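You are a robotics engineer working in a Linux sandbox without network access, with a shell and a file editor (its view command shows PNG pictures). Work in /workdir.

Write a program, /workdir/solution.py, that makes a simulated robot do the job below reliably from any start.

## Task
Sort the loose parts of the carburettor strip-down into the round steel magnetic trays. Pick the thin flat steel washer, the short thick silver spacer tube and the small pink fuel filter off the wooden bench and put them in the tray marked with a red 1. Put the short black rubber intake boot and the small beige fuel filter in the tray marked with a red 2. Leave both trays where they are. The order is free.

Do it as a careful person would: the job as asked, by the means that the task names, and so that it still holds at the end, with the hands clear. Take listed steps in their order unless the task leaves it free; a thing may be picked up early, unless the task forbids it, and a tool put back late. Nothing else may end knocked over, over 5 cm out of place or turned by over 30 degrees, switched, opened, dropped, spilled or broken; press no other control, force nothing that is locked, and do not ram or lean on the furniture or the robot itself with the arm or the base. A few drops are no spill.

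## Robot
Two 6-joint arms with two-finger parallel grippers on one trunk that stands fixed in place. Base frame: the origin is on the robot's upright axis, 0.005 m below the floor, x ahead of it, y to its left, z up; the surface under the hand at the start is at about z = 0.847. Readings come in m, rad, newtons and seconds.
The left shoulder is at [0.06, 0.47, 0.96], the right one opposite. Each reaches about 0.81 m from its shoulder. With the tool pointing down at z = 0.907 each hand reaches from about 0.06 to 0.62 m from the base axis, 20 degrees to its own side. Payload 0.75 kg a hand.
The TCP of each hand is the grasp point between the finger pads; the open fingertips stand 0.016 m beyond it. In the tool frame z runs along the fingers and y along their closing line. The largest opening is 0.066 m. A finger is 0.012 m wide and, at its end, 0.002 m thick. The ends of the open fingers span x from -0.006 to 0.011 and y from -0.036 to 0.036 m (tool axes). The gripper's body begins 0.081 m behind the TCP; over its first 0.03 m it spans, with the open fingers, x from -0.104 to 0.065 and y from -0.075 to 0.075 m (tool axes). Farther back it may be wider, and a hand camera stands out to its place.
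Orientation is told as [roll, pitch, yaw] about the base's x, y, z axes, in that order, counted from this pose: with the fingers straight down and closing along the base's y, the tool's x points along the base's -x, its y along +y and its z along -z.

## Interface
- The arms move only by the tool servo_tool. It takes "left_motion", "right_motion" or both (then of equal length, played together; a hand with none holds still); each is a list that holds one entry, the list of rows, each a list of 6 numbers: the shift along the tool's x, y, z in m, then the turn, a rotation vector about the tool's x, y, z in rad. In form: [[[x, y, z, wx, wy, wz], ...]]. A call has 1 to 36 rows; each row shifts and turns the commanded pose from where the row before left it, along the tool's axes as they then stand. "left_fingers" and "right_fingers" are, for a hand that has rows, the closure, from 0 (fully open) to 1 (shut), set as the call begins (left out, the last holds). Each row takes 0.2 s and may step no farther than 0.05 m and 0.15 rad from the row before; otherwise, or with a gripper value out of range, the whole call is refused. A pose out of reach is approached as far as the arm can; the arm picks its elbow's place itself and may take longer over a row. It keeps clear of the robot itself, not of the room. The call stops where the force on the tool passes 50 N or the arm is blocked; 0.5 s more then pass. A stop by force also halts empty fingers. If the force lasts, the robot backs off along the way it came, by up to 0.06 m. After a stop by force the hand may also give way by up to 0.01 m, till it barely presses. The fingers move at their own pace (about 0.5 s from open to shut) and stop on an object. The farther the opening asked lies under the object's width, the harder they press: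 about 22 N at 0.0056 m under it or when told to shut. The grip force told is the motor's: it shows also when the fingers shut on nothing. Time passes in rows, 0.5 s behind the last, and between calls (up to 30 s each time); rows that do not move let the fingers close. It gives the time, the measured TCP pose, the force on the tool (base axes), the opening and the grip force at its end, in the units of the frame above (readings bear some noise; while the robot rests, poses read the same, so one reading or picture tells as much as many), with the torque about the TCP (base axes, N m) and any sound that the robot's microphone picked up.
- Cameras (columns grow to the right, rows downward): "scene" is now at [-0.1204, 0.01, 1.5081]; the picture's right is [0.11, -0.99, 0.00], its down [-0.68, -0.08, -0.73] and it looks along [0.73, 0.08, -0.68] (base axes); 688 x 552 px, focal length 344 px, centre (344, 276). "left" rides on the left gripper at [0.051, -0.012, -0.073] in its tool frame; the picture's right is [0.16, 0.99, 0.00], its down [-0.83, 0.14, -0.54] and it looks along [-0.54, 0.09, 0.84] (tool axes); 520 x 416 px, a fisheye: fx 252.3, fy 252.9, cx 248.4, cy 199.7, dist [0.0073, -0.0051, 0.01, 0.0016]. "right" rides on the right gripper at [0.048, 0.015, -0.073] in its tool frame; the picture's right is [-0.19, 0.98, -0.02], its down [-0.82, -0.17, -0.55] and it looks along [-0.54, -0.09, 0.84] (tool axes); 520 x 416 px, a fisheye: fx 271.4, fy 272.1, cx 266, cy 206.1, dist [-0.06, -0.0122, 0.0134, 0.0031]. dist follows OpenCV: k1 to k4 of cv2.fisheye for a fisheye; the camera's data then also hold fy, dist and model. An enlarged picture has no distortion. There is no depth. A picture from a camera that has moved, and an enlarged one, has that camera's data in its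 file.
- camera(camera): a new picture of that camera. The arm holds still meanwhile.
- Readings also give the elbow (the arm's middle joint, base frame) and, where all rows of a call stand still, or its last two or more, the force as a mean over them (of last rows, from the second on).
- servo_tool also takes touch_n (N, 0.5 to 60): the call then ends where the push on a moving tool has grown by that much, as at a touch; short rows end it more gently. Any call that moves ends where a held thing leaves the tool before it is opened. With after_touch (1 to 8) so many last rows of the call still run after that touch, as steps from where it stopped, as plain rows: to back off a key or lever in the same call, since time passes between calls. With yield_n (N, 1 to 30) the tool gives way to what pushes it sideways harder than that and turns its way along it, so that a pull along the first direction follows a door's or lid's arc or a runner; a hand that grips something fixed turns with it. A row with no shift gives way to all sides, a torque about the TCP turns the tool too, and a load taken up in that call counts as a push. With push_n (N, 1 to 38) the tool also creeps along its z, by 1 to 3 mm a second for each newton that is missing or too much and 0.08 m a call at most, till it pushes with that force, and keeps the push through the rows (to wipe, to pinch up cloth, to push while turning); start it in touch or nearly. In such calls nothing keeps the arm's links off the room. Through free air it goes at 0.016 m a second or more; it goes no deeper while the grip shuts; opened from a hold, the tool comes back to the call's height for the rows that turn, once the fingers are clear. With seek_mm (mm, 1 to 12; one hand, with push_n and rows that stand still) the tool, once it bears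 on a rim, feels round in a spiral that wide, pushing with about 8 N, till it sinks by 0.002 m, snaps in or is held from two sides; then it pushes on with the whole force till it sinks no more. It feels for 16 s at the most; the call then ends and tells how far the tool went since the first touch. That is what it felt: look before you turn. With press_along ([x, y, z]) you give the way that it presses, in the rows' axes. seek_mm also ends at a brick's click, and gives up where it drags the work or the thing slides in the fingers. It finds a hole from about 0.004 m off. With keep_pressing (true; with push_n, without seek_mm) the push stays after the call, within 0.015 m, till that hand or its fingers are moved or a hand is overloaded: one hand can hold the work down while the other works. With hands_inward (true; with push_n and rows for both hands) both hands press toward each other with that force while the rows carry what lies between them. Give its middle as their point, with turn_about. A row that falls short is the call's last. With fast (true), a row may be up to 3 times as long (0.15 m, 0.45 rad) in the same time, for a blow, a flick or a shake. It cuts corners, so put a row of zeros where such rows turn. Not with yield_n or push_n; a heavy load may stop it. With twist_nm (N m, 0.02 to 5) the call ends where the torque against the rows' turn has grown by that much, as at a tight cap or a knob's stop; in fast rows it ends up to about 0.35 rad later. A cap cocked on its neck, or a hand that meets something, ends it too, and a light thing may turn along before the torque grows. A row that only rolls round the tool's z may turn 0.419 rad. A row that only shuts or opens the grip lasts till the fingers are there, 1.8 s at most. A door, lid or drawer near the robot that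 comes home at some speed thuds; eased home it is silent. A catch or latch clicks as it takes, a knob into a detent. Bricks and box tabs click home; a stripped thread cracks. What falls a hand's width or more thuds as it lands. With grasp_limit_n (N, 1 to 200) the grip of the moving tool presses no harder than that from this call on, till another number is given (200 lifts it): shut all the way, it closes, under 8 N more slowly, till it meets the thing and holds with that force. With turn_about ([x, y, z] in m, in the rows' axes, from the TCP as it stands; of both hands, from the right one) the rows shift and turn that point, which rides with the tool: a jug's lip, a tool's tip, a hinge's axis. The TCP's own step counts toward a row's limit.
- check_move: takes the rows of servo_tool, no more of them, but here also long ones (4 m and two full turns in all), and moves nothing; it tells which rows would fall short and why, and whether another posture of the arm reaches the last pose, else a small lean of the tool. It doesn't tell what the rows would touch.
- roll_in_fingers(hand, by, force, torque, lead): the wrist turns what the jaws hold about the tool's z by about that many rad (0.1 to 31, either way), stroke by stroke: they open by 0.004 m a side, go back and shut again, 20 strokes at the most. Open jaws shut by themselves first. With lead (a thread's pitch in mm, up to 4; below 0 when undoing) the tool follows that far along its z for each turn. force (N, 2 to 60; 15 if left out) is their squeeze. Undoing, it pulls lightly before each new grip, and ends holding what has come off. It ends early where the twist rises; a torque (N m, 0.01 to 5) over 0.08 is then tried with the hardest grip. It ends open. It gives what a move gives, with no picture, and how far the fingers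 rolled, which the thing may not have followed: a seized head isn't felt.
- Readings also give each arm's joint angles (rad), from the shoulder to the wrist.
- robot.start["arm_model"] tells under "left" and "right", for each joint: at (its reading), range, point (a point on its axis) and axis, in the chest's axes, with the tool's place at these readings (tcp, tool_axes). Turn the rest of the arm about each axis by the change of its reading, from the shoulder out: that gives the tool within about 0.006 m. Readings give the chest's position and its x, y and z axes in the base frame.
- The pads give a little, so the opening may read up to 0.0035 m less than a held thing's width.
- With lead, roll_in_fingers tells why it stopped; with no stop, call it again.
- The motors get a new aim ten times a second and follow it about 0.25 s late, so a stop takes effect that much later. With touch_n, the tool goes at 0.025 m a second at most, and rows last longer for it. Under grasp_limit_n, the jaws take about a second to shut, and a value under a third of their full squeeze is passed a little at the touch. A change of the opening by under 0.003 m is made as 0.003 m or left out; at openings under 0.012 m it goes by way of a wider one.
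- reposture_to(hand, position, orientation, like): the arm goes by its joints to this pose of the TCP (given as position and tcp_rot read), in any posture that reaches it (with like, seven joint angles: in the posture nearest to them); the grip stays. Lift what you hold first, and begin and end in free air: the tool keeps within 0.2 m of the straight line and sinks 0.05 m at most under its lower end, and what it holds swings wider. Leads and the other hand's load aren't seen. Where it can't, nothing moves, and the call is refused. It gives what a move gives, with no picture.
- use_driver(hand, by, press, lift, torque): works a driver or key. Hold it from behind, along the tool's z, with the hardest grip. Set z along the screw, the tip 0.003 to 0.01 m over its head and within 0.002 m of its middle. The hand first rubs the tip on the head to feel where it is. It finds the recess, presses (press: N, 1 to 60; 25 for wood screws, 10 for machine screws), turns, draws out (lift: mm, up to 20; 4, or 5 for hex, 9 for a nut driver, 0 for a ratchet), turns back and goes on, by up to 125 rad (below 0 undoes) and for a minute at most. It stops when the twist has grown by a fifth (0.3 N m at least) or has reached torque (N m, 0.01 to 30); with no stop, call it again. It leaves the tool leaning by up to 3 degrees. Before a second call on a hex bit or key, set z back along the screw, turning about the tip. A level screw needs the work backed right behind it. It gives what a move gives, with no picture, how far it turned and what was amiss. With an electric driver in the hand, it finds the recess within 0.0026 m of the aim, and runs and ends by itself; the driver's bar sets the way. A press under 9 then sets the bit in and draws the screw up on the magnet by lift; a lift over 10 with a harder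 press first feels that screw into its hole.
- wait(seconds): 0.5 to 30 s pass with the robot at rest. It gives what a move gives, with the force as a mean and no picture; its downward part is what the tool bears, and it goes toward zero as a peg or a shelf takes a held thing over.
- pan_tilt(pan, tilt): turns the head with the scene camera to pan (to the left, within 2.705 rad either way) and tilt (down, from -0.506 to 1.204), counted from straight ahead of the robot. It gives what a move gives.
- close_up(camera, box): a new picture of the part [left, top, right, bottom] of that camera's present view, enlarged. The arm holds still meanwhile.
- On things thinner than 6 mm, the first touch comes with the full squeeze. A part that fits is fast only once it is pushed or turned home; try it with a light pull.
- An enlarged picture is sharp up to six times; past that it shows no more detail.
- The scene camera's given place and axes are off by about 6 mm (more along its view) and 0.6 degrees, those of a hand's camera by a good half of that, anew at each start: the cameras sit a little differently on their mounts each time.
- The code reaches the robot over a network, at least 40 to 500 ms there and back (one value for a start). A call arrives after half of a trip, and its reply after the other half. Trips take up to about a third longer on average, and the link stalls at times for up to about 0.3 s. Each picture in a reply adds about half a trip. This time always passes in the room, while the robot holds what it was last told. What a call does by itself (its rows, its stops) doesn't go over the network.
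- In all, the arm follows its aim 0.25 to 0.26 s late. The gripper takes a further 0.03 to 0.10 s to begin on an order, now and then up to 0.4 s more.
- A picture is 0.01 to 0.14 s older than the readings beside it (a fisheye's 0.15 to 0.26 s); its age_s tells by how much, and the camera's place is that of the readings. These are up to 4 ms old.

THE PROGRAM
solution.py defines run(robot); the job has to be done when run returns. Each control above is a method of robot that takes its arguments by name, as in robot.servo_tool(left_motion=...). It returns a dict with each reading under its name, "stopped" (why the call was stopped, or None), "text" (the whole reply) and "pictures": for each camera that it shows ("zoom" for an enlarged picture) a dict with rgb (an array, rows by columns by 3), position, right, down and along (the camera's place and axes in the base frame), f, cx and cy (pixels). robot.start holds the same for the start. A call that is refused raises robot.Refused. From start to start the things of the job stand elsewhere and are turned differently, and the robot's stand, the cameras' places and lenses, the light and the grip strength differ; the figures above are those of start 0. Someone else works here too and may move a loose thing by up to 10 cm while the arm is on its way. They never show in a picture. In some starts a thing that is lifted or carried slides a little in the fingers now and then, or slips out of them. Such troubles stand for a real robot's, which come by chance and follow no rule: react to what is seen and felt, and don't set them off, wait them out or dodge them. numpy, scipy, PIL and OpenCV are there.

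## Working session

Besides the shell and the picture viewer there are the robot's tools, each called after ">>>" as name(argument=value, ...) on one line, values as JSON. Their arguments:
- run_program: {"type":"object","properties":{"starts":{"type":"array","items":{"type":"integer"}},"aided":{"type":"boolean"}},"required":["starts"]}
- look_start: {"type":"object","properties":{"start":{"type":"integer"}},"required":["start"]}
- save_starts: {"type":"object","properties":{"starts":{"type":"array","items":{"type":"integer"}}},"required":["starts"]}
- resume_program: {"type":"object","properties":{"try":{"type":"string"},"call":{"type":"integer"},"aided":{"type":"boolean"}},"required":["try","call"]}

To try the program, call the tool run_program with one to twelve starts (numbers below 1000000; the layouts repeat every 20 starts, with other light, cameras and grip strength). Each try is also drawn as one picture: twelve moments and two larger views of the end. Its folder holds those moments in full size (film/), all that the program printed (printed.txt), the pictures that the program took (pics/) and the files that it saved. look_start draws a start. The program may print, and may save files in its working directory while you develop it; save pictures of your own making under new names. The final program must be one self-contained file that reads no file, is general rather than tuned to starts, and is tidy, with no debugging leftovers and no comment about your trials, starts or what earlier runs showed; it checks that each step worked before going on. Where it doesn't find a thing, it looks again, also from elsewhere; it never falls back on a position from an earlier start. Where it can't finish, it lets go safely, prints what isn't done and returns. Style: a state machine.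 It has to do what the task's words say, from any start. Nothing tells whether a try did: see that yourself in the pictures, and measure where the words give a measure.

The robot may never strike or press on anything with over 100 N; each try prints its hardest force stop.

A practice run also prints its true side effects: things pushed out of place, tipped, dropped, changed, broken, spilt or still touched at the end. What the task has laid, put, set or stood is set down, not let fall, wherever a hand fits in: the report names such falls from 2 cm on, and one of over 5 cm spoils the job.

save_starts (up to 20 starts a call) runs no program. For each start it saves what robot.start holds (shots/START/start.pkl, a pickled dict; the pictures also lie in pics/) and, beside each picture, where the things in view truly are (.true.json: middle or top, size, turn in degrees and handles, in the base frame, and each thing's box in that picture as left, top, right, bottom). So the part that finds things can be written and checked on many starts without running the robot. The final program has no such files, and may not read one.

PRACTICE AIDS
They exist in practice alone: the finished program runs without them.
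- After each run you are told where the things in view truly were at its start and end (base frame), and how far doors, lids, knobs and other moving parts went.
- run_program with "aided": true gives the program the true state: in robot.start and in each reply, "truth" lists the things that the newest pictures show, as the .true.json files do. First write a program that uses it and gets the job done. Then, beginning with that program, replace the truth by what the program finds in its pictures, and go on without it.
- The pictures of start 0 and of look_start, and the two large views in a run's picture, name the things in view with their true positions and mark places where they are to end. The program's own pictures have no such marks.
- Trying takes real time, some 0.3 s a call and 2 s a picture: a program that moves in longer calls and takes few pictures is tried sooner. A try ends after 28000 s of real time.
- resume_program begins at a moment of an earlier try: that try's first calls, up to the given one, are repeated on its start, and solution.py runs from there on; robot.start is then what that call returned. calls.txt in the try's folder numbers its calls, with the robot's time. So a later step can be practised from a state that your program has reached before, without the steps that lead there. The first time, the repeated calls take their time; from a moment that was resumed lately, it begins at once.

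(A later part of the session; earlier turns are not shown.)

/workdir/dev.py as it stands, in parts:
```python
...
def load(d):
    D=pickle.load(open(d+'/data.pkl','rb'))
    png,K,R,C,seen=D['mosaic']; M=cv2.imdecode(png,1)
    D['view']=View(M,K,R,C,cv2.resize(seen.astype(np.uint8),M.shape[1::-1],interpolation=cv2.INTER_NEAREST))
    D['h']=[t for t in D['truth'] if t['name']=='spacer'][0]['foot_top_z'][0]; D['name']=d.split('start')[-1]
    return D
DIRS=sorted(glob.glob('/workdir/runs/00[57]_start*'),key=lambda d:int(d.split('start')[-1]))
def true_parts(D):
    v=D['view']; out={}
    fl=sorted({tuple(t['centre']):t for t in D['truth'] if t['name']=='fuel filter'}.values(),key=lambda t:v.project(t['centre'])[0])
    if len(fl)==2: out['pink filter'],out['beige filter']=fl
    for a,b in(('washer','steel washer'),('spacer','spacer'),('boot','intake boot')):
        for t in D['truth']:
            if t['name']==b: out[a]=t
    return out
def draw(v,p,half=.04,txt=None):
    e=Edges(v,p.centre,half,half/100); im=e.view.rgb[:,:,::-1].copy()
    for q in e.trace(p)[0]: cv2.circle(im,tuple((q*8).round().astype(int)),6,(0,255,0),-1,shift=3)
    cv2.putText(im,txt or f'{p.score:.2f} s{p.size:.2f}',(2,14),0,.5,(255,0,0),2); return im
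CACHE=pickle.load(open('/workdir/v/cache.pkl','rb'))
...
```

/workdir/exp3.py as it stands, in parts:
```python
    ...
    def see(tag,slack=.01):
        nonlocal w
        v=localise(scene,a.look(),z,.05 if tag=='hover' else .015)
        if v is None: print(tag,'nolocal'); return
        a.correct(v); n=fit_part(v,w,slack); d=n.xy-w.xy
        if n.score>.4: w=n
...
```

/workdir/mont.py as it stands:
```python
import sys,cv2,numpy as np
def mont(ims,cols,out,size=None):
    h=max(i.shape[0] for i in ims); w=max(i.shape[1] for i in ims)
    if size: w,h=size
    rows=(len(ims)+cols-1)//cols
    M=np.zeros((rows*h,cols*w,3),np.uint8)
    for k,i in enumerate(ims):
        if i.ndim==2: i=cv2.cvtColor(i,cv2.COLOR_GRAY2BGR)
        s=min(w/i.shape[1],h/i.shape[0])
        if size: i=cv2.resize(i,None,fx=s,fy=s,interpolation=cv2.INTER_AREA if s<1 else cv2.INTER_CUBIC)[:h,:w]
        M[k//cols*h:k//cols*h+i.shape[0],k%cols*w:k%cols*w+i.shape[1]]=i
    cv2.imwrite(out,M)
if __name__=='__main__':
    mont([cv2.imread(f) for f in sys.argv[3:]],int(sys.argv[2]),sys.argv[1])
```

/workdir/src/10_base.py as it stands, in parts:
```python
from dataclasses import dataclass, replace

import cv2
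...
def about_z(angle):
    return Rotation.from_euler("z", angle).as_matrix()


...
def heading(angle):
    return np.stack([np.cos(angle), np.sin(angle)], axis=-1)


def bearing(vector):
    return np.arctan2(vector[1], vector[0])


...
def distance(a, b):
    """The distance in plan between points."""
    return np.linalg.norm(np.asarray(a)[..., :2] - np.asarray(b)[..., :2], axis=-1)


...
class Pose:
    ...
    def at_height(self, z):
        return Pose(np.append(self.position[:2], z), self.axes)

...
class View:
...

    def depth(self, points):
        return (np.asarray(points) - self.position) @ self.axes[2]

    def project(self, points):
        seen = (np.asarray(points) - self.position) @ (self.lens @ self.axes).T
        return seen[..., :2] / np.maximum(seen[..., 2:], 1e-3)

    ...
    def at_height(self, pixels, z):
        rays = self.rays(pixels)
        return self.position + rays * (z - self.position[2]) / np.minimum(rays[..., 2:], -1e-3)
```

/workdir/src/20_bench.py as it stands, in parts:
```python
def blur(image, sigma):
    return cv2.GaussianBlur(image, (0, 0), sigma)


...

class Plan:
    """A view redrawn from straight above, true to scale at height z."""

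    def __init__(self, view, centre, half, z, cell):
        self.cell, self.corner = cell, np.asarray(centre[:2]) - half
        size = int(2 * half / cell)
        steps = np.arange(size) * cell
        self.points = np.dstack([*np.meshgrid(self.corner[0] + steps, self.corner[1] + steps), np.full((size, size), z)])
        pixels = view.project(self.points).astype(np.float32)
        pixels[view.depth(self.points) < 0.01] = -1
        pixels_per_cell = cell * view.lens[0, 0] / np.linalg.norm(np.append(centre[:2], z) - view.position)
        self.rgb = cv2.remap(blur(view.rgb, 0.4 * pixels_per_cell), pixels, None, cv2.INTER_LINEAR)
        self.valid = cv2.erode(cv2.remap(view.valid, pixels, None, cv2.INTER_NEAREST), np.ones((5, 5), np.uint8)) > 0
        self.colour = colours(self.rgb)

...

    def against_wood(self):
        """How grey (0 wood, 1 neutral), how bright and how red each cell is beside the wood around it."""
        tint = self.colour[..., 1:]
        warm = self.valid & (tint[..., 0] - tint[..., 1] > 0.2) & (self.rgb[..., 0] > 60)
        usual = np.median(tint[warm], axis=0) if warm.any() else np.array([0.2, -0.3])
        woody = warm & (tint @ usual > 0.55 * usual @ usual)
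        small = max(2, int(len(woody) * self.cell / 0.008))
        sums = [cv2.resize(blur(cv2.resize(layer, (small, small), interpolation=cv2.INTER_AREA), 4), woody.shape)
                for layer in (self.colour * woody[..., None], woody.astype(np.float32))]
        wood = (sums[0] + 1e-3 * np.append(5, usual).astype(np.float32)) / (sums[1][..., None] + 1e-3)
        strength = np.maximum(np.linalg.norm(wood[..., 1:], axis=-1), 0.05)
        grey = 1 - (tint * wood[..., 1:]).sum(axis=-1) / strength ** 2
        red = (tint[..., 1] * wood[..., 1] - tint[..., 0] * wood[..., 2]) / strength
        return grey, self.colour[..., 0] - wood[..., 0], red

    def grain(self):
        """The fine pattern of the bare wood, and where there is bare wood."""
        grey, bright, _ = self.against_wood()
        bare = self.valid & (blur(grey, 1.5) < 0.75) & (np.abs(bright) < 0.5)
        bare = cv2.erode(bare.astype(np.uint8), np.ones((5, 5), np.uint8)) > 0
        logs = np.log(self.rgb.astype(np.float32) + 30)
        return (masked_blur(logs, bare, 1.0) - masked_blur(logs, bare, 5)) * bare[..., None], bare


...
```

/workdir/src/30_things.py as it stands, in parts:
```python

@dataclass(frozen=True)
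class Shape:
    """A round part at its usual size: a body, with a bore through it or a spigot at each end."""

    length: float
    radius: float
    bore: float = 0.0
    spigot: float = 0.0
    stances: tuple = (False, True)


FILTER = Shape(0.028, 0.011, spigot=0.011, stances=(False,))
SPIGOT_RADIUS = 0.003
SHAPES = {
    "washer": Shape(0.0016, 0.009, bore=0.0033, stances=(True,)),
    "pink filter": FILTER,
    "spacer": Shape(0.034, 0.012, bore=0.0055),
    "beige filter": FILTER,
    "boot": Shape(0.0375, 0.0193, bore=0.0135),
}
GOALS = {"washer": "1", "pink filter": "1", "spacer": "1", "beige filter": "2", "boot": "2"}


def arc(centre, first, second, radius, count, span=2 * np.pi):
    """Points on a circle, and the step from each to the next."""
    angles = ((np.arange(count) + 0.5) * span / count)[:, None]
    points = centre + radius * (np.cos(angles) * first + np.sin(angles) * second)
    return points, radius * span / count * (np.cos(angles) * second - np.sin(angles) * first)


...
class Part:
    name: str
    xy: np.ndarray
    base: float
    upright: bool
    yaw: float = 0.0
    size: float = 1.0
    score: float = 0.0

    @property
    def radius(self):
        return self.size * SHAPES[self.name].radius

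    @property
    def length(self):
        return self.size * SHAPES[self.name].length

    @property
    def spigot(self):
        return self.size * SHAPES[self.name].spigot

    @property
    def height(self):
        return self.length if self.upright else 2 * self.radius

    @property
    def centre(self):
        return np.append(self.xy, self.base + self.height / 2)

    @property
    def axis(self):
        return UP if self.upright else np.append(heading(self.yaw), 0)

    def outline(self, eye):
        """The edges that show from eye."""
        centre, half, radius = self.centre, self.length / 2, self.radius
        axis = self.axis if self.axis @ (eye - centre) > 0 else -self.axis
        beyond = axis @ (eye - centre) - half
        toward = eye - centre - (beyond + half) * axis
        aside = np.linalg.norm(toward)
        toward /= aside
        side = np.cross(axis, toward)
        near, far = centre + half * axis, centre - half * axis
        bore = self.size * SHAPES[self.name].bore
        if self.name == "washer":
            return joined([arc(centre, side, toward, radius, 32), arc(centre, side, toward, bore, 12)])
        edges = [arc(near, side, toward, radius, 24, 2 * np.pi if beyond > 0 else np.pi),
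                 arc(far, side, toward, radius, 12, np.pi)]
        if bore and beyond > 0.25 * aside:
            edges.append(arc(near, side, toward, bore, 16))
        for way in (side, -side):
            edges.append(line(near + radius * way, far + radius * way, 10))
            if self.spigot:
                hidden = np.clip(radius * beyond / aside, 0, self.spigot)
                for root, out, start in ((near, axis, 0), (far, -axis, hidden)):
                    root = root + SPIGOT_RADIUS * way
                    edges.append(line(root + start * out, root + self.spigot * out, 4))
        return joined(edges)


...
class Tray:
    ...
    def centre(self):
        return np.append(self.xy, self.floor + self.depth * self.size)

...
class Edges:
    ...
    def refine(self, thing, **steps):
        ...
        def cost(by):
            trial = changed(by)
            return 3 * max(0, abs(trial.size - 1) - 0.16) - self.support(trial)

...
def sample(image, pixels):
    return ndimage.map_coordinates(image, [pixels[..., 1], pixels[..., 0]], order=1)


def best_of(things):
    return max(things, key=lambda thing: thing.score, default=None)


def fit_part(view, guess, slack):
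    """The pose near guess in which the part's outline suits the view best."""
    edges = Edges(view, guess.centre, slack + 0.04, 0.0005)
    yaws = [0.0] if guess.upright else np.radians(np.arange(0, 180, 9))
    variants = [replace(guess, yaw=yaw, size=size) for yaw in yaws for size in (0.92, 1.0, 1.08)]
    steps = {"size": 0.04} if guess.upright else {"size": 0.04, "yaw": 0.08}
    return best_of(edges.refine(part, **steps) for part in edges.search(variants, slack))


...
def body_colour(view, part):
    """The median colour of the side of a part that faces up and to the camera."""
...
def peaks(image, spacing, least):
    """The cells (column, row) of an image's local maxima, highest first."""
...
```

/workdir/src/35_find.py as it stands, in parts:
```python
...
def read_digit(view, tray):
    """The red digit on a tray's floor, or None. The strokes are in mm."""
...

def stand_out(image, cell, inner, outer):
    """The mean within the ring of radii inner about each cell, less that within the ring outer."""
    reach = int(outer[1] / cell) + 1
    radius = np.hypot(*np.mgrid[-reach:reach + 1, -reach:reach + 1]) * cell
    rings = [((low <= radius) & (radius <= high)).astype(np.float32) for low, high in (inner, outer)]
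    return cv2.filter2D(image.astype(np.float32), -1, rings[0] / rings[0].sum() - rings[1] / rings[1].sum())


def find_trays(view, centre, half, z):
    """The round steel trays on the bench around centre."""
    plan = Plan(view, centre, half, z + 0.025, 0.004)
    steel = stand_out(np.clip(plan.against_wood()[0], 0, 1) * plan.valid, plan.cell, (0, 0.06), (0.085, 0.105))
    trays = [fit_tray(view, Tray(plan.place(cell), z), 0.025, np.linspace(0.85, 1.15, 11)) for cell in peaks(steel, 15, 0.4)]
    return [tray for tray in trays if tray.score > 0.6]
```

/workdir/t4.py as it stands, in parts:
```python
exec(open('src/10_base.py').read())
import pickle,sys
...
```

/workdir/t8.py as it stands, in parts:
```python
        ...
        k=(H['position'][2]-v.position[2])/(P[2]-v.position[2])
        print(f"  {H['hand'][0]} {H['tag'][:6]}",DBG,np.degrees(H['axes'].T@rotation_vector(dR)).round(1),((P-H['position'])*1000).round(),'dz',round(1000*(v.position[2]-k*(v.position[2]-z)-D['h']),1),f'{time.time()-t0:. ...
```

```bash
cd /workdir && python3 - <<'E'
s=open('src/30_things.py').read()
a=s.index('@dataclass(frozen=True)\nclass Shape'); b=s.index('def arc(')
s=s[:a]+'''@dataclass(frozen=True)
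class Kind:
    """A round part at its usual size: a body with a bore or a spigot at each end, its look, and its tray.

    The tint is counted from bare steel and the shades from the wood around the part.
    """

    tray: str
    length: float
    radius: float
    tint: tuple
    shades: tuple
    stances: tuple
    bore: float = 0.0
    spigot: float = 0.0


UPRIGHT, LYING = True, False
SPIGOT_RADIUS = 0.003
KINDS = {
    "washer": Kind("1", 0.0016, 0.009, (0.0, -0.06), (-0.7, 0.9), (UPRIGHT,), bore=0.0033),
    "pink filter": Kind("1", 0.0275, 0.0108, (0.44, -0.03), (-0.1, 1.0), (LYING,), spigot=0.011),
    "spacer": Kind("1", 0.0333, 0.0118, (-0.01, 0.0), (0.0, 1.1), (LYING, UPRIGHT), bore=0.0055),
    "beige filter": Kind("2", 0.0275, 0.0108, (0.06, -0.2), (0.15, 1.3), (LYING,), spigot=0.011),
    "boot": Kind("2", 0.0375, 0.0193, (0.045, -0.055), (-1.8, 0.0), (UPRIGHT, LYING), bore=0.0135),
}


'''+s[b:]
s=s.replace('SHAPES','KINDS')
s=s.replace("3 * max(0, abs(trial.size - 1) - 0.16)","3 * max(0, abs(trial.size - thing.size) - 0.05)")
s=s.replace("for yaw in yaws for size in (0.92, 1.0, 1.08)]","for yaw in yaws]").replace("replace(guess, yaw=yaw, size=size)","replace(guess, yaw=yaw)")
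open('src/30_things.py','w').write(s)
s=open('src/10_base.py').read()
s=s.replace('''    def depth(self''','''    def remove_cast(self, tint):
        gains = np.exp([-tint[0], 0, -tint[1]] + np.sum(tint) / 3).astype(np.float32)
        self.rgb = np.clip((self.rgb + np.float32(12)) * gains - 12, 0, 255).astype(np.uint8)

    def depth(self''')
open('src/10_base.py','w').write(s)
E
sed -i 's/^KINDS=/STANCES=/' dev.py
cat >> src/35_find.py <<'E'


def colour_misfit(kind, tint, shade):
    """About 1 where a colour stops looking like this kind of part."""
    allowed = 0.11 + 0.3 * np.abs(kind.tint)
    return np.sum(((tint - kind.tint) / allowed) ** 2, axis=-1) + ((shade - np.clip(shade, *kind.shades)) / 0.12) ** 2


def rate_part(view, guess, slack):
    """The part fitted near guess, scored by its outline and its colour."""
    part = fit_part(view, guess, slack)
    around = Plan(view, part.xy, 0.05, part.base, 0.002)
    if not around.valid.any():
        return replace(part, score=0)
    colour = body_colour(view, part)
    misfit = colour_misfit(KINDS[part.name], colour[1:], colour[0] - np.median(around.colour[around.valid, 0]))
    return replace(part, score=part.score - 0.1 * misfit)


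def part_candidates(view, plan, name, z, size):
    """The part fitted at each patch of the plan that has its colour and about its size."""
    kind = KINDS[name]
    alike = np.exp(-colour_misfit(kind, blur(plan.colour, 1)[..., 1:], blur(plan.against_wood()[1], 1))) * plan.valid
    patches = stand_out(alike, plan.cell, (0, kind.radius), (kind.radius + kind.length / 2 + 0.002, kind.radius + kind.length / 2 + 0.01))
    found = []
    for cell in peaks(patches, 8, 0.15)[:10]:
        pixel = view.project(plan.points[cell[1], cell[0]])
        for upright in kind.stances:
            guess = Part(name, np.zeros(2), z, upright, size=size)
            found.append(rate_part(view, replace(guess, xy=view.at_height(pixel, guess.centre[2])[:2]), 0.012))
            DBG.append(patches[cell[1], cell[0]])
    return found
DBG=[]
E
cat >> dev.py <<'E'
def prep(D):
    v=D['view']; D['trays']=trays=[Tray(**t) for a,t in CACHE[D['name']]['trays']] if D['name'] in CACHE else find_trays(v,v.position[:2]+0.75*heading(bearing(v.axes[2])),.7,D['h'])
    v.remove_cast(np.median(np.concatenate([Plan(v,t.xy,.03,t.floor,.002).colour for t in trays]),axis=(0,1))[1:])
    D['size']=np.median([t.size for t in trays]); return D
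E
cat > t18.py <<'E'
from dev import *
ims=[]
for d in DIRS:
    D=prep(load(d)); v=D['view']; T=true_parts(D); z=D['h']; t0=time.time()
    plan=Plan(v,v.position[:2]+0.7*heading(bearing(v.axes[2])),.6,z,.0015); o=D['name']
    for n in KINDS:
        DBG.clear(); C=part_candidates(v,plan,n,z,D['size'])
        ok=[n in T and distance(c.xy,T[n]['centre'])<.035 for c in C]
        g=best_of(c for c,k in zip(C,ok) if k); b=best_of(c for c,k in zip(C,ok) if not k)
        o+=f' | {n[:4]} '+(f'{g.score:.2f}#{C.index(g)//len(KINDS[n].stances)}({DBG[C.index(g)]:.2f})' if g else 'MISS')+(f' {b.score:.2f}' if b else '')
        if b and b.score>.42: ims.append(draw(v,b,txt=f"{D['name']} {n[:5]} {b.score:.2f}"))
    print(o,f'{time.time()-t0:.1f}s')
mont(ims,10,'v/a.png',(150,150))
E
python3 t18.py
```

```text
0 | wash MISS 0.53 | pink 0.57#0(0.66) -0.06 | spac 0.63#1(0.82) 0.48 | beig 0.77#0(0.82) 0.28 | boot 0.77#0(0.94) 0.43 3.5s
1 | wash 0.80#8(0.57) 0.48 | pink 0.61#0(0.75) -0.10 | spac 0.73#1(0.93) 0.48 | beig 0.67#0(0.88) 0.41 | boot 0.80#0(0.91) 0.43 3.8s
2 | wash 0.70#9(0.49) 0.49 | pink 0.62#0(0.80) -0.06 | spac 0.63#0(0.83) 0.41 | beig 0.64#0(0.87) 0.24 | boot 0.73#0(0.96) 0.37 3.9s
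4 | wash MISS 0.39 | pink 0.75#0(0.91) -0.13 | spac 0.73#0(0.85) 0.50 | beig 0.58#0(0.94) 0.39 | boot 0.78#0(0.86) 0.43 3.7s
5 | wash 0.80#1(0.71) 0.55 | pink 0.78#0(0.92) -0.12 | spac 0.74#0(0.94) 0.48 | beig 0.80#0(0.89) 0.39 | boot 0.76#0(0.93) 0.38 3.6s
6 | wash 0.79#0(0.73) 0.37 | pink 0.70#0(0.75) -0.01 | spac 0.66#0(0.96) 0.43 | beig 0.78#0(0.85) 0.39 | boot 0.77#0(0.86) 0.40 3.5s
7 | wash MISS 0.45 | pink 0.69#0(0.77) | spac 0.82#5(0.80) 0.46 | beig 0.69#0(0.75) 0.40 | boot 0.82#0(0.91) 0.60 3.6s
8 | wash 0.84#0(0.77) 0.50 | pink 0.65#0(0.86) 0.21 | spac 0.75#0(0.94) 0.29 | beig 0.79#0(0.96) 0.44 | boot 0.77#0(0.93) 0.34 4.3s
9 | wash 0.80#1(0.60) 0.28 | pink 0.66#0(0.82) -0.08 | spac 0.68#1(0.78) 0.32 | beig 0.77#0(0.86) 0.33 | boot 0.79#0(0.91) 0.42 3.7s
10 | wash MISS 0.56 | pink 0.81#0(0.79) -0.07 | spac 0.79#6(0.76) 0.55 | beig 0.69#1(0.79) 0.36 | boot 0.76#0(0.94) 0.44 4.0s
11 | wash 0.78#1(0.62) 0.49 | pink 0.59#0(0.65) -0.13 | spac 0.64#4(0.56) 0.35 | beig 0.56#0(0.87) 0.37 | boot 0.78#0(0.92) 0.32 3.7s
12 | wash 0.73#1(0.65) 0.48 | pink 0.56#0(0.76) | spac 0.66#0(0.90) 0.50 | beig 0.64#0(0.86) 0.24 | boot 0.81#0(0.92) 0.35 3.3s
13 | wash 0.87#0(0.63) 0.65 | pink 0.46#0(0.65) -0.15 | spac 0.75#0(0.91) 0.37 | beig 0.77#0(0.83) 0.40 | boot 0.72#0(0.86) 0.27 3.5s
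14 | wash MISS 0.50 | pink 0.58#0(0.72) | spac 0.58#8(0.79) 0.46 | beig 0.78#0(0.81) 0.39 | boot 0.82#0(0.93) 0.42 3.5s
16 | wash 0.71#0(0.79) 0.51 | pink 0.67#0(0.94) -0.13 | spac 0.66#0(0.92) 0.43 | beig 0.26#0(0.69) 0.28 | boot 0.14#9(0.48) 0.33 3.7s
17 | wash 0.79#8(0.56) 0.52 | pink 0.65#0(0.79) -0.10 | spac 0.78#1(0.71) 0.50 | beig 0.75#0(0.91) 0.32 | boot 0.77#0(0.91) 0.45 3.9s
```

View /workdir/v/a.png

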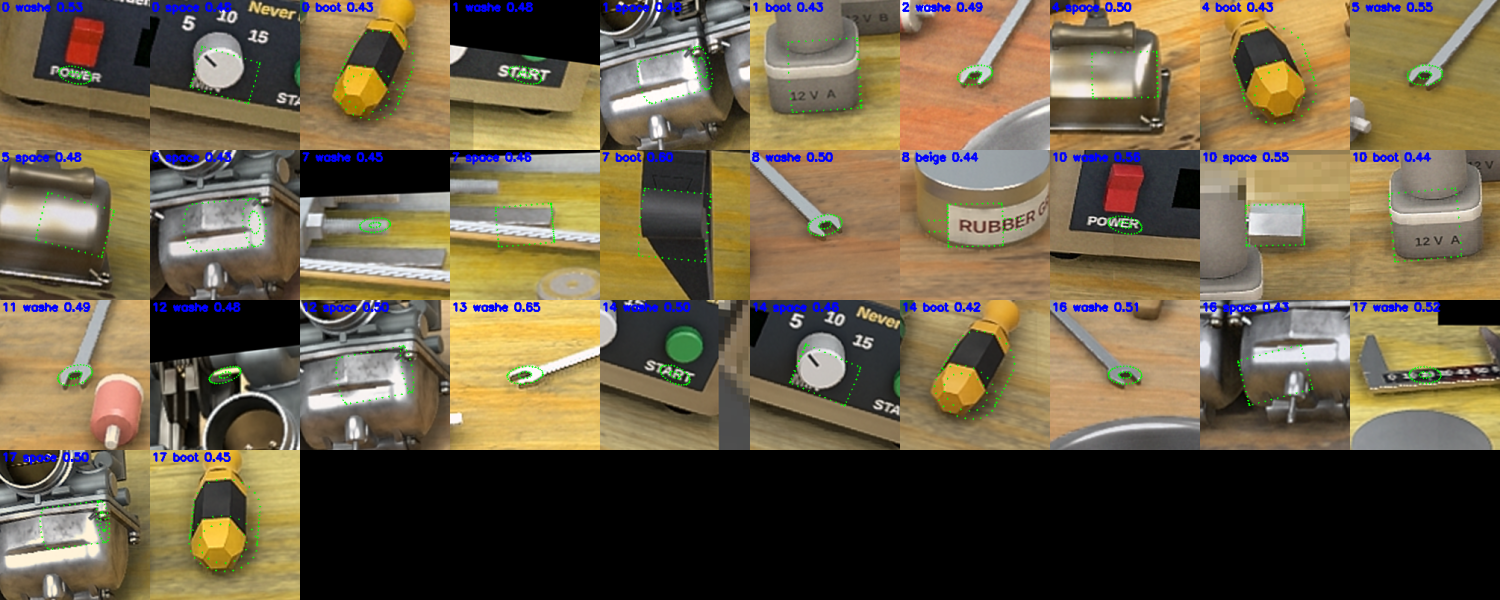

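```bash
cd /workdir && cat > t19.py <<'E'
from dev import *
ims=[]
for d in [x for x in DIRS if x.split('start')[-1] in ('0','6','10','12','13','14')]:
    D=prep(load(d)); v=D['view']; T=true_parts(D); z=D['h']; t0=time.time()
    c=np.mean([t['centre'][:2] for t in T.values()],0)+.06*heading(bearing(v.axes[2]))
    plan=Plan(v,c,.375,z,.0015)
    grey,bright,red=plan.against_wood()
    g=np.linalg.norm(np.gradient(plan.colour,axis=(0,1)),axis=(0,3))
    im=plan.rgb[:,:,::-1].copy()
    im[(blur(grey,1)>.75)]=(255,0,0); im[bright>.33]=(255,255,255); im[bright<-.7]=(0,0,0); im[abs(red)>.22]=(0,0,255); im[g>.085]=(0,255,0); im[~plan.valid]=60
    ims.append(im.transpose(1,0,2)[::-1,::-1])
mont(ims,3,'v/a.png')
E
python3 t19.py
```

```text
(no output)
```

View /workdir/v/a.png

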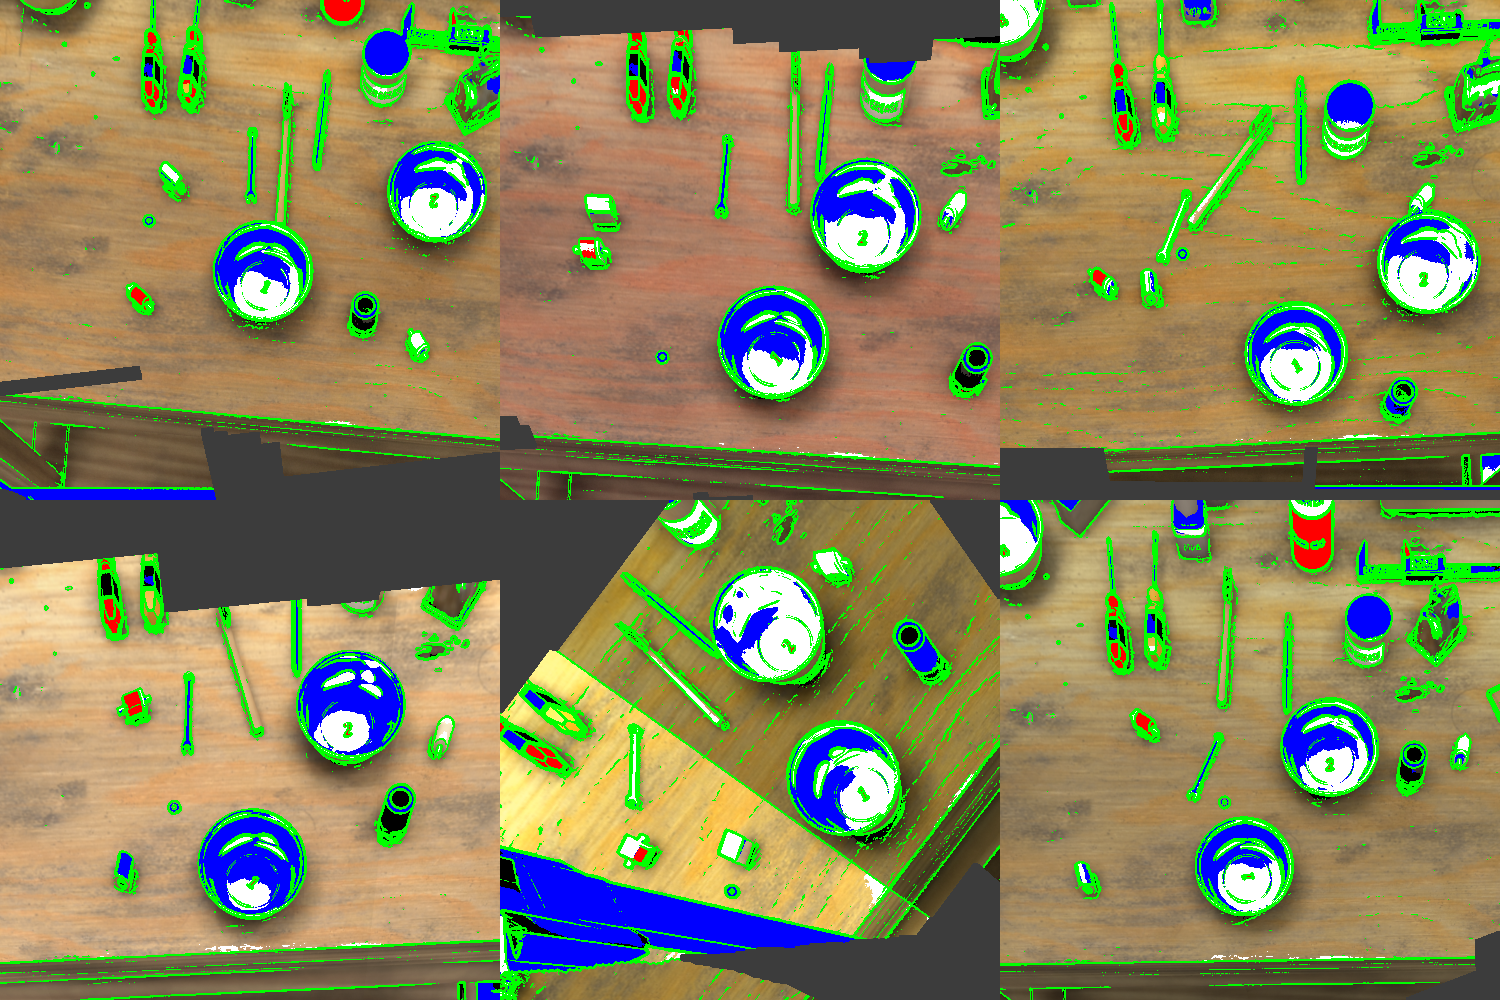

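```bash
cd /workdir && python3 - <<'E'
s=open('src/20_bench.py').read()
s=s.replace('''        self.cell, self.corner = cell, np.asarray(centre[:2]) - half''','''        self.view, self.z, self.cell, self.corner = view, z, cell, np.asarray(centre[:2]) - half''')
s=s.replace('''    def against_wood(self):''','''    def cells(self, points):
        return (np.asarray(points)[..., :2] - self.corner) / self.cell

    def cells_behind(self, points):
        return self.cells(self.view.at_height(self.view.project(points), self.z))

    def covered_by(self, things, margin):
        return filled_hulls(self.valid.shape, [self.cells_behind(thing.hull()) for thing in things], margin / self.cell)

    @cached_property
    def against_wood(self):''')
s=s.replace('against_wood()','against_wood')
s=s.replace('''    def grain(self):''','''    def not_wood(self):
        grey, bright, red = self.against_wood
        return self.valid & ((blur(grey, 1) > 0.75) | (bright > 0.33) | (bright < -0.7) | (np.abs(red) > 0.22))

    def grain(self):''')
s=s.replace('''class Plan:''','''def filled_hulls(shape, clouds, margin):
    """A mask of the convex hulls of these clouds of pixels, widened by margin."""
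    mask = np.zeros(shape, np.uint8)
    for cloud in clouds:
        hull = cv2.convexHull(np.int32(np.rint(np.clip(cloud, -1e4, 1e4))))
        cv2.fillConvexPoly(mask, hull, 1)
        cv2.polylines(mask, [hull], True, 1, int(2 * margin) + 1)
    return mask > 0


class Plan:''')
s+='''

def cast_against(scene, view, z):
    """The tint that a hand's view has beyond the scene camera's, from the wood that both see."""
    ours, theirs = (Plan(each, view.position, 0.25, z, 0.004) for each in (view, scene))
    both = ours.grain()[1] & theirs.grain()[1]
    return np.median((ours.colour - theirs.colour)[both, 1:], axis=0) if both.any() else np.zeros(2)
'''
open('src/20_bench.py','w').write(s)

s=open('src/10_base.py').read()
s=s.replace('from dataclasses import dataclass, replace\n','from collections import Counter\nfrom dataclasses import dataclass, replace\nfrom enum import Enum, auto\nfrom functools import cached_property\nfrom itertools import product\n')
open('src/10_base.py','w').write(s)

s=open('src/30_things.py').read()
s=s.replace('''    def outline(self, eye):
        """The edges that show from eye."""''','''    @property
    def flat(self):
        return self.height < 0.004

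    def hull(self):
        """Points all over the part's surface."""
        first = np.append(heading(self.yaw + np.pi / 2), 0)
        rings = [(along * self.length, self.radius) for along in np.linspace(-0.5, 0.5, 5)]
        rings += [(way * (self.length / 2 + self.spigot), SPIGOT_RADIUS) for way in (-1, 1)]
        return np.concatenate([arc(self.centre + along * self.axis, first, np.cross(self.axis, first), radius, 18)[0]
                               for along, radius in rings])

    def top_over(self, points):
        """The height of the part's top over these points in plan; zero beside it."""
        along, across = np.abs(np.moveaxis((points[..., :2] - self.xy) @ about_z(self.yaw)[:2, :2], -1, 0))
        if self.upright:
            return (self.base + self.height) * (np.hypot(along, across) < self.radius)
        radius = np.select([along < self.length / 2, along < self.length / 2 + self.spigot], [self.radius, SPIGOT_RADIUS])
        return (self.centre[2] + np.sqrt(np.abs(radius ** 2 - across ** 2))) * (across < radius)

    def outline(self, eye):
        """The edges that show from eye."""''')
s=s.replace('if self.name == "washer":','if self.flat:')
s=s.replace('''    def outline(self, eye):
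        """The rim and the ring''','''    def holds(self, xy):
        return distance(self.xy, xy) < 0.9 * self.radius

    def hull(self):
        x, y, _ = np.eye(3)
        rings = ((self.centre[2], 1), (self.floor, 0.85), (self.base, 0.6))
        return np.concatenate([arc(np.append(self.xy, z), x, y, share * self.radius, 32)[0] for z, share in rings])

    def top_over(self, points):
        return np.interp(distance(points, self.xy) / self.radius, [0.7, 0.92, 1.02],
                         [self.floor, self.centre[2], self.centre[2]], right=0)

    def outline(self, eye):
        """The rim and the ring''')
open('src/30_things.py','w').write(s)

s=open('src/35_find.py').read().replace('against_wood()','against_wood')
s=s[:s.index('def rate_part')]+'''class Bench:
    """What is known of the bench, on the map that the scene camera's picture gives of it."""

    def __init__(self, scene, z, shoulders):
        self.scene, self.z, self.shoulders = scene, z, shoulders
        self.middle = scene.position[:2] + 0.7 * heading(bearing(scene.axes[2]))
        self.trays, self.parts = {}, {}

    @property
    def size(self):
        return np.median([tray.size for tray in self.trays.values()] or [1.0])

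    def is_sorted(self, name):
        tray = self.trays.get(KINDS[name].tray)
        return name in self.parts and tray is not None and tray.holds(self.parts[name].xy)

    def note_trays(self, view, centre, half):
        """Enters the trays in view. One whose digit is covered goes by where it stood before."""
        for tray in find_trays(view, centre, half, self.z):
            former = [digit for digit, known in self.trays.items() if distance(known.xy, tray.xy) < 0.11]
            digit = read_digit(view, tray) or min(former, key=lambda d: distance(self.trays[d].xy, tray.xy), default=None)
            if digit:
                self.trays[digit] = tray

    def note_scene(self, scene):
        """Takes a new survey as the map. A sorted part that it doesn't show is taken to be hidden in its tray."""
        self.scene = scene
        self.note_trays(scene, self.middle, 0.7)
        floors = [Plan(scene, tray.xy, 0.04, tray.floor, 0.002).colour for tray in self.trays.values()]
        if floors:
            scene.remove_cast(np.median(floors, axis=(0, 1, 2))[1:])
        plan = Plan(scene, self.middle, 0.65, self.z, 0.0015)
        for name in KINDS:
            part = self.find(plan, name)
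            if part:
                self.parts[name] = part
            elif not self.is_sorted(name):
                self.parts.pop(name, None)
        self.clutter = Clutter(plan, [*self.trays.values(), *self.parts.values()])

    def rate(self, view, guess, slack):
        """The part fitted near guess, scored by its outline, its colour and by not belonging to something larger."""
        part = fit_part(view, replace(guess, size=self.size), slack)
        around = Plan(view, part.xy, 0.06, part.base, 0.0012)
        own = around.covered_by([part], 0)
        if not (own & around.valid).any():
            return replace(part, score=0)
        shade, *tint = body_colour(view, part)
        misfit = colour_misfit(KINDS[part.name], np.array(tint), shade - np.median(around.colour[around.valid, 0]),
                               on_wood=part.base == self.z)
        known = [*self.trays.values(), *(other for other in self.parts.values() if other.name != part.name)]
        foreign = around.not_wood() & ~around.covered_by(known, 0.004)
        attached = ndimage.binary_propagation(own, mask=own | foreign) & ~around.covered_by([part], 0.004)
        return replace(part, score=part.score - 0.1 * misfit - 0.25 * min(1, 3 * attached.sum() / own.sum()))

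    def confirm(self, view, part):
        """The part as view shows it at about this place, or None."""
        return convincing([self.rate(view, part, 0.012)])

    def candidates_on_wood(self, plan, name):
        """The part fitted at each patch within reach that has its colour and about its size."""
        kind = KINDS[name]
        alike = np.exp(-colour_misfit(kind, blur(plan.colour, 1)[..., 1:], blur(plan.against_wood[1], 1))) * plan.valid
        beyond = np.hypot(kind.radius, kind.length / 2) + np.array([0.003, 0.011])
        patches = ring_mean(alike, plan.cell, 0, kind.radius) - ring_mean(np.maximum(alike, plan.not_wood()), plan.cell, *beyond)
        patches *= np.min([distance(plan.points, shoulder) for shoulder in self.shoulders], axis=0) < 0.85
        for col, row in peaks(patches, 8, 0.12)[:12]:
            for upright in kind.stances:
                guess = Part(name, np.zeros(2), self.z, upright)
                xy = plan.view.at_height(plan.view.project(plan.points[row, col]), guess.centre[2])[:2]
                if not any(tray.holds(xy) for tray in self.trays.values()):
                    yield self.rate(plan.view, replace(guess, xy=xy), 0.012)

    def candidates_in(self, tray, view, name):
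        spots = tray.xy + np.vstack([[0, 0], 0.034 * heading(np.arange(8) * np.pi / 4)])
        for xy, upright in product(spots, KINDS[name].stances):
            part = self.rate(view, Part(name, xy, tray.floor, upright), 0.018)
            taken = any(distance(other.xy, part.xy) < 0.015 for other in self.parts.values() if other.name != name and not other.flat)
            if distance(part.xy, tray.xy) < 0.8 * tray.radius and not taken:
                yield part

    def find(self, plan, name):
        """The part where it was, else elsewhere on the wood, else in one of the trays; or None."""
        trays = [self.trays[digit] for digit in TRAYS if digit in self.trays]
        return (name in self.parts and self.confirm(plan.view, self.parts[name])
                or convincing(self.candidates_on_wood(plan, name))
                or convincing(part for tray in trays for part in self.candidates_in(tray, plan.view, name)))
'''
s=s.replace('''def stand_out(image, cell, inner, outer):
    """The mean within the ring of radii inner about each cell, less that within the ring outer."""
    reach = int(outer[1] / cell) + 1
    radius = np.hypot(*np.mgrid[-reach:reach + 1, -reach:reach + 1]) * cell
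    rings = [((low <= radius) & (radius <= high)).astype(np.float32) for low, high in (inner, outer)]
    return cv2.filter2D(image.astype(np.float32), -1, rings[0] / rings[0].sum() - rings[1] / rings[1].sum())
''','''def ring_mean(image, cell, inner, outer):
    """The mean over the ring between these radii about each cell."""
    reach = int(outer / cell) + 1
    radius = np.hypot(*np.mgrid[-reach:reach + 1, -reach:reach + 1]) * cell
    ring = (inner <= radius) & (radius <= outer)
    return cv2.filter2D(image.astype(np.float32), -1, ring / ring.sum())
''')
s=s.replace('''    steel = stand_out(np.clip(plan.against_wood[0], 0, 1) * plan.valid, plan.cell, (0, 0.06), (0.085, 0.105))
''','''    grey = np.clip(plan.against_wood[0], 0, 1) * plan.valid
    steel = ring_mean(grey, plan.cell, 0, 0.06) - ring_mean(grey, plan.cell, 0.085, 0.105)
''')
s=s.replace('''def colour_misfit(kind, tint, shade):''','''def colour_misfit(kind, tint, shade, on_wood=True):''')
s=s.replace('''    return np.sum(((tint - kind.tint) / allowed) ** 2, axis=-1) + ((shade - np.clip(shade, *kind.shades)) / 0.12) ** 2
''','''    darkest, lightest = kind.shades
    off_shade = shade - np.clip(shade, darkest if on_wood else darkest - 0.7, lightest)
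    return np.sum(((tint - kind.tint) / allowed) ** 2, axis=-1) + (off_shade / 0.12) ** 2


def convincing(parts):
    """The best of these candidates if it is good enough, else None."""
    part = best_of(parts)
    return part if part and part.score > (0.5 if part.flat else 0.45) else None


class Clutter:
    """The other things on the bench, each taken to be a few times as tall as it is wide."""

    def __init__(self, plan, known):
        edges = np.linalg.norm(np.gradient(plan.colour, axis=(0, 1)), axis=(0, 3)) > 0.11
        mask = (plan.not_wood() | edges & plan.valid) & ~plan.covered_by(known, 0.008)
        self.plan = plan
        self.mask = ndimage.binary_opening(ndimage.binary_closing(mask, np.ones((7, 7))), np.ones((4, 4)))
        width = 2 * plan.cell * ndimage.maximum_filter(ndimage.distance_transform_edt(self.mask), 15)
        self.height = np.minimum(2 * width, 0.2) * ndimage.binary_dilation(self.mask, iterations=2)

    def intrusion(self, points):
        """How deep these points may lie in it. One before bare wood, as the scene camera looks, does not."""
        depth = self.plan.z + sample(self.height, self.plan.cells(points)) - np.maximum(points[:, 2], self.plan.z)
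        return np.max(depth * (sample(self.height, self.plan.cells_behind(points)) > 0), initial=0)
''')
open('src/35_find.py','w').write(s)
s=open('src/30_things.py').read()
s=s.replace('UPRIGHT, LYING = True, False\n','UPRIGHT, LYING = True, False\nTRAYS = ("1", "2")\n')
open('src/30_things.py','w').write(s)
E
cat > t18.py <<'E'
from dev import *
ims=[]
for d in (sys.argv[1:] or DIRS):
    D=load(d); v=D['view']; T=true_parts(D); z=D['h']; t0=time.time()
    B=Bench(v,z,[np.array([.06,.47,.96]),np.array([.06,-.47,.96])]); B.note_scene(v); o=D['name']+f' {time.time()-t0:.1f}s '+''.join(sorted(B.trays))
    plan=B.clutter.plan
    for n in KINDS:
        C=list(B.candidates_on_wood(plan,n))
        ok=[n in T and distance(c.xy,T[n]['centre'])<.035 for c in C]
        g=best_of(c for c,k in zip(C,ok) if k); b=best_of(c for c,k in zip(C,ok) if not k)
        t=best_of(p for k in TRAYS if k in B.trays for p in B.candidates_in(B.trays[k],v,n))
        o+=f' | {n[:4]} '+(f'{g.score:.2f}#{C.index(g)//len(KINDS[n].stances)}' if g else 'MISS')+(f' {b.score:.2f}' if b else '')+(f' t{t.score:.2f}' if t else '')
        for b in (b,t):
          if b and b.score>.38: ims.append(draw(v,b,txt=f"{D['name']} {n[:5]} {b.score:.2f}"))
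    print(o)
mont(ims,10,'v/a.png',(150,150))
E
python3 t18.py
```

```text
0 5.6s 1234 | wash 0.68#4 0.35 t0.33 | pink 0.58#0 t0.07 | spac 0.62#0 0.23 t0.37 | beig 0.77#0 0.20 t0.23 | boot 0.78#0 0.40 t0.35
1 5.2s 1234 | wash 0.80#0 0.36 t0.34 | pink 0.62#0 t0.09 | spac 0.73#0 0.25 t0.39 | beig 0.68#0 0.29 t0.26 | boot 0.80#0 0.39 t0.31
2 5.9s 12 | wash 0.70#1 0.31 t0.41 | pink 0.62#0 t0.06 | spac 0.62#0 0.23 t0.44 | beig 0.65#0 0.23 t0.25 | boot 0.40#0 0.33 t0.31
4 5.1s 12 | wash 0.81#1 0.35 t0.36 | pink 0.75#0 t0.06 | spac 0.73#0 0.30 t0.43 | beig 0.59#0 0.33 t0.25 | boot 0.78#1 0.05 t0.27
5 4.4s 12 | wash 0.80#0 0.37 t0.38 | pink 0.78#0 t0.10 | spac 0.74#0 0.39 t0.35 | beig 0.80#0 0.14 t0.27 | boot 0.78#0 0.26 t0.36
6 5.8s 12 | wash 0.79#0 0.36 t0.38 | pink 0.69#0 -0.02 t0.06 | spac 0.65#0 0.19 t0.33 | beig 0.78#0 0.27 t0.23 | boot 0.77#1 0.28 t0.32
7 5.3s 34 | wash MISS 0.34 | pink 0.68#0 | spac 0.82#0 0.27 | beig 0.70#0 0.33 | boot 0.82#0 0.43
8 5.7s 12 | wash 0.84#0 0.33 t0.37 | pink 0.64#0 t0.08 | spac 0.75#0 0.23 t0.36 | beig 0.79#0 0.37 t0.25 | boot 0.77#1 0.35 t0.35
9 5.7s 1234 | wash 0.81#2 0.42 t0.32 | pink 0.66#0 t0.05 | spac 0.68#1 0.29 t0.34 | beig 0.76#0 0.24 t0.21 | boot 0.79#0 0.33 t0.30
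10 6.2s 1234 | wash 0.82#2 0.40 t0.27 | pink 0.81#0 t0.07 | spac 0.79#1 0.19 t0.39 | beig 0.69#0 0.34 t0.24 | boot 0.76#0 0.43 t0.36
11 5.2s 12 | wash 0.80#1 0.36 t0.37 | pink 0.58#0 t0.04 | spac 0.64#0 0.22 t0.35 | beig 0.56#0 0.39 t0.34 | boot 0.77#1 0.22 t0.32
12 4.8s 12 | wash 0.73#0 0.37 t0.36 | pink 0.55#0 t0.04 | spac 0.66#0 0.23 t0.32 | beig 0.61#0 0.24 t0.21 | boot 0.81#0 0.37 t0.32
13 5.3s 12 | wash 0.86#0 0.40 t0.32 | pink 0.47#0 t0.04 | spac 0.75#0 0.10 t0.34 | beig 0.77#0 0.26 t0.20 | boot 0.75#1 0.29 t0.26
14 5.6s 1234 | wash 0.69#11 0.37 t0.31 | pink 0.58#0 t0.10 | spac 0.58#3 0.29 t0.39 | beig 0.78#0 0.27 t0.26 | boot 0.82#0 0.42 t0.37
16 7.0s 1 | wash 0.70#0 0.40 t0.23 | pink 0.66#0 t0.04 | spac 0.65#0 0.21 t0.28 | beig MISS 0.29 t0.22 | boot MISS 0.33 t0.26
17 5.4s 123 | wash 0.78#0 0.20 t0.36 | pink 0.67#0 t0.06 | spac 0.78#0 0.26 t0.38 | beig 0.76#0 0.32 t0.31 | boot 0.77#0 0.40 t0.33
```

View /workdir/v/a.png

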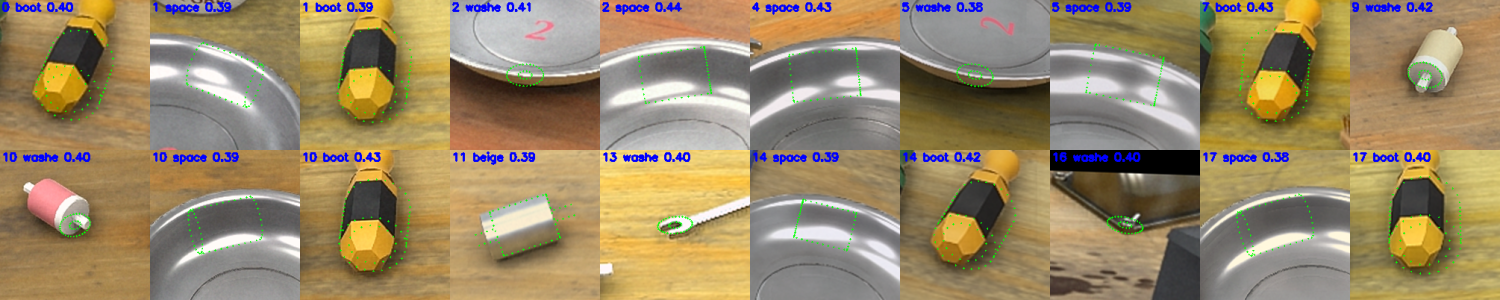

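```bash
cd /workdir && cat > t20.py <<'E'
from dev import *
ims=[]
for d in ('runs/005_start2','runs/007_start14'):
    D=load(d); v=D['view']; T=true_parts(D); z=D['h']
    B=Bench(v,z,[np.array([.06,.47,.96]),np.array([.06,-.47,.96])]); B.note_scene(v)
    p=fit_part(v,Part('boot',np.array(T['boot']['centre'][:2]),z,True,size=B.size),.03); a=Plan(v,p.xy,.06,z,.0012)
    print(p.score,B.rate(v,p,.01).score,body_colour(v,p),np.percentile(a.colour[a.valid,0],[25,50,75]))
    im=B.clutter.plan.rgb[:,:,::-1].copy(); h=B.clutter.height; im[h>0]=cv2.applyColorMap(np.uint8(h*1270),cv2.COLORMAP_JET)[h>0]
    ims.append(im.transpose(1,0,2)[::-1,::-1])
mont(ims,2,'v/a.png',(750,750))
E
python3 t20.py
```

```text
0.7403207704786641 0.731830925197605 [ 4.5732965   0.05930614 -0.05236816] [4.60764647 4.90202188 4.97562504]
0.8204516468703466 0.8239561476239963 [ 4.4240627   0.04625273 -0.0493927 ] [4.53469276 4.76967692 4.84124804]
```

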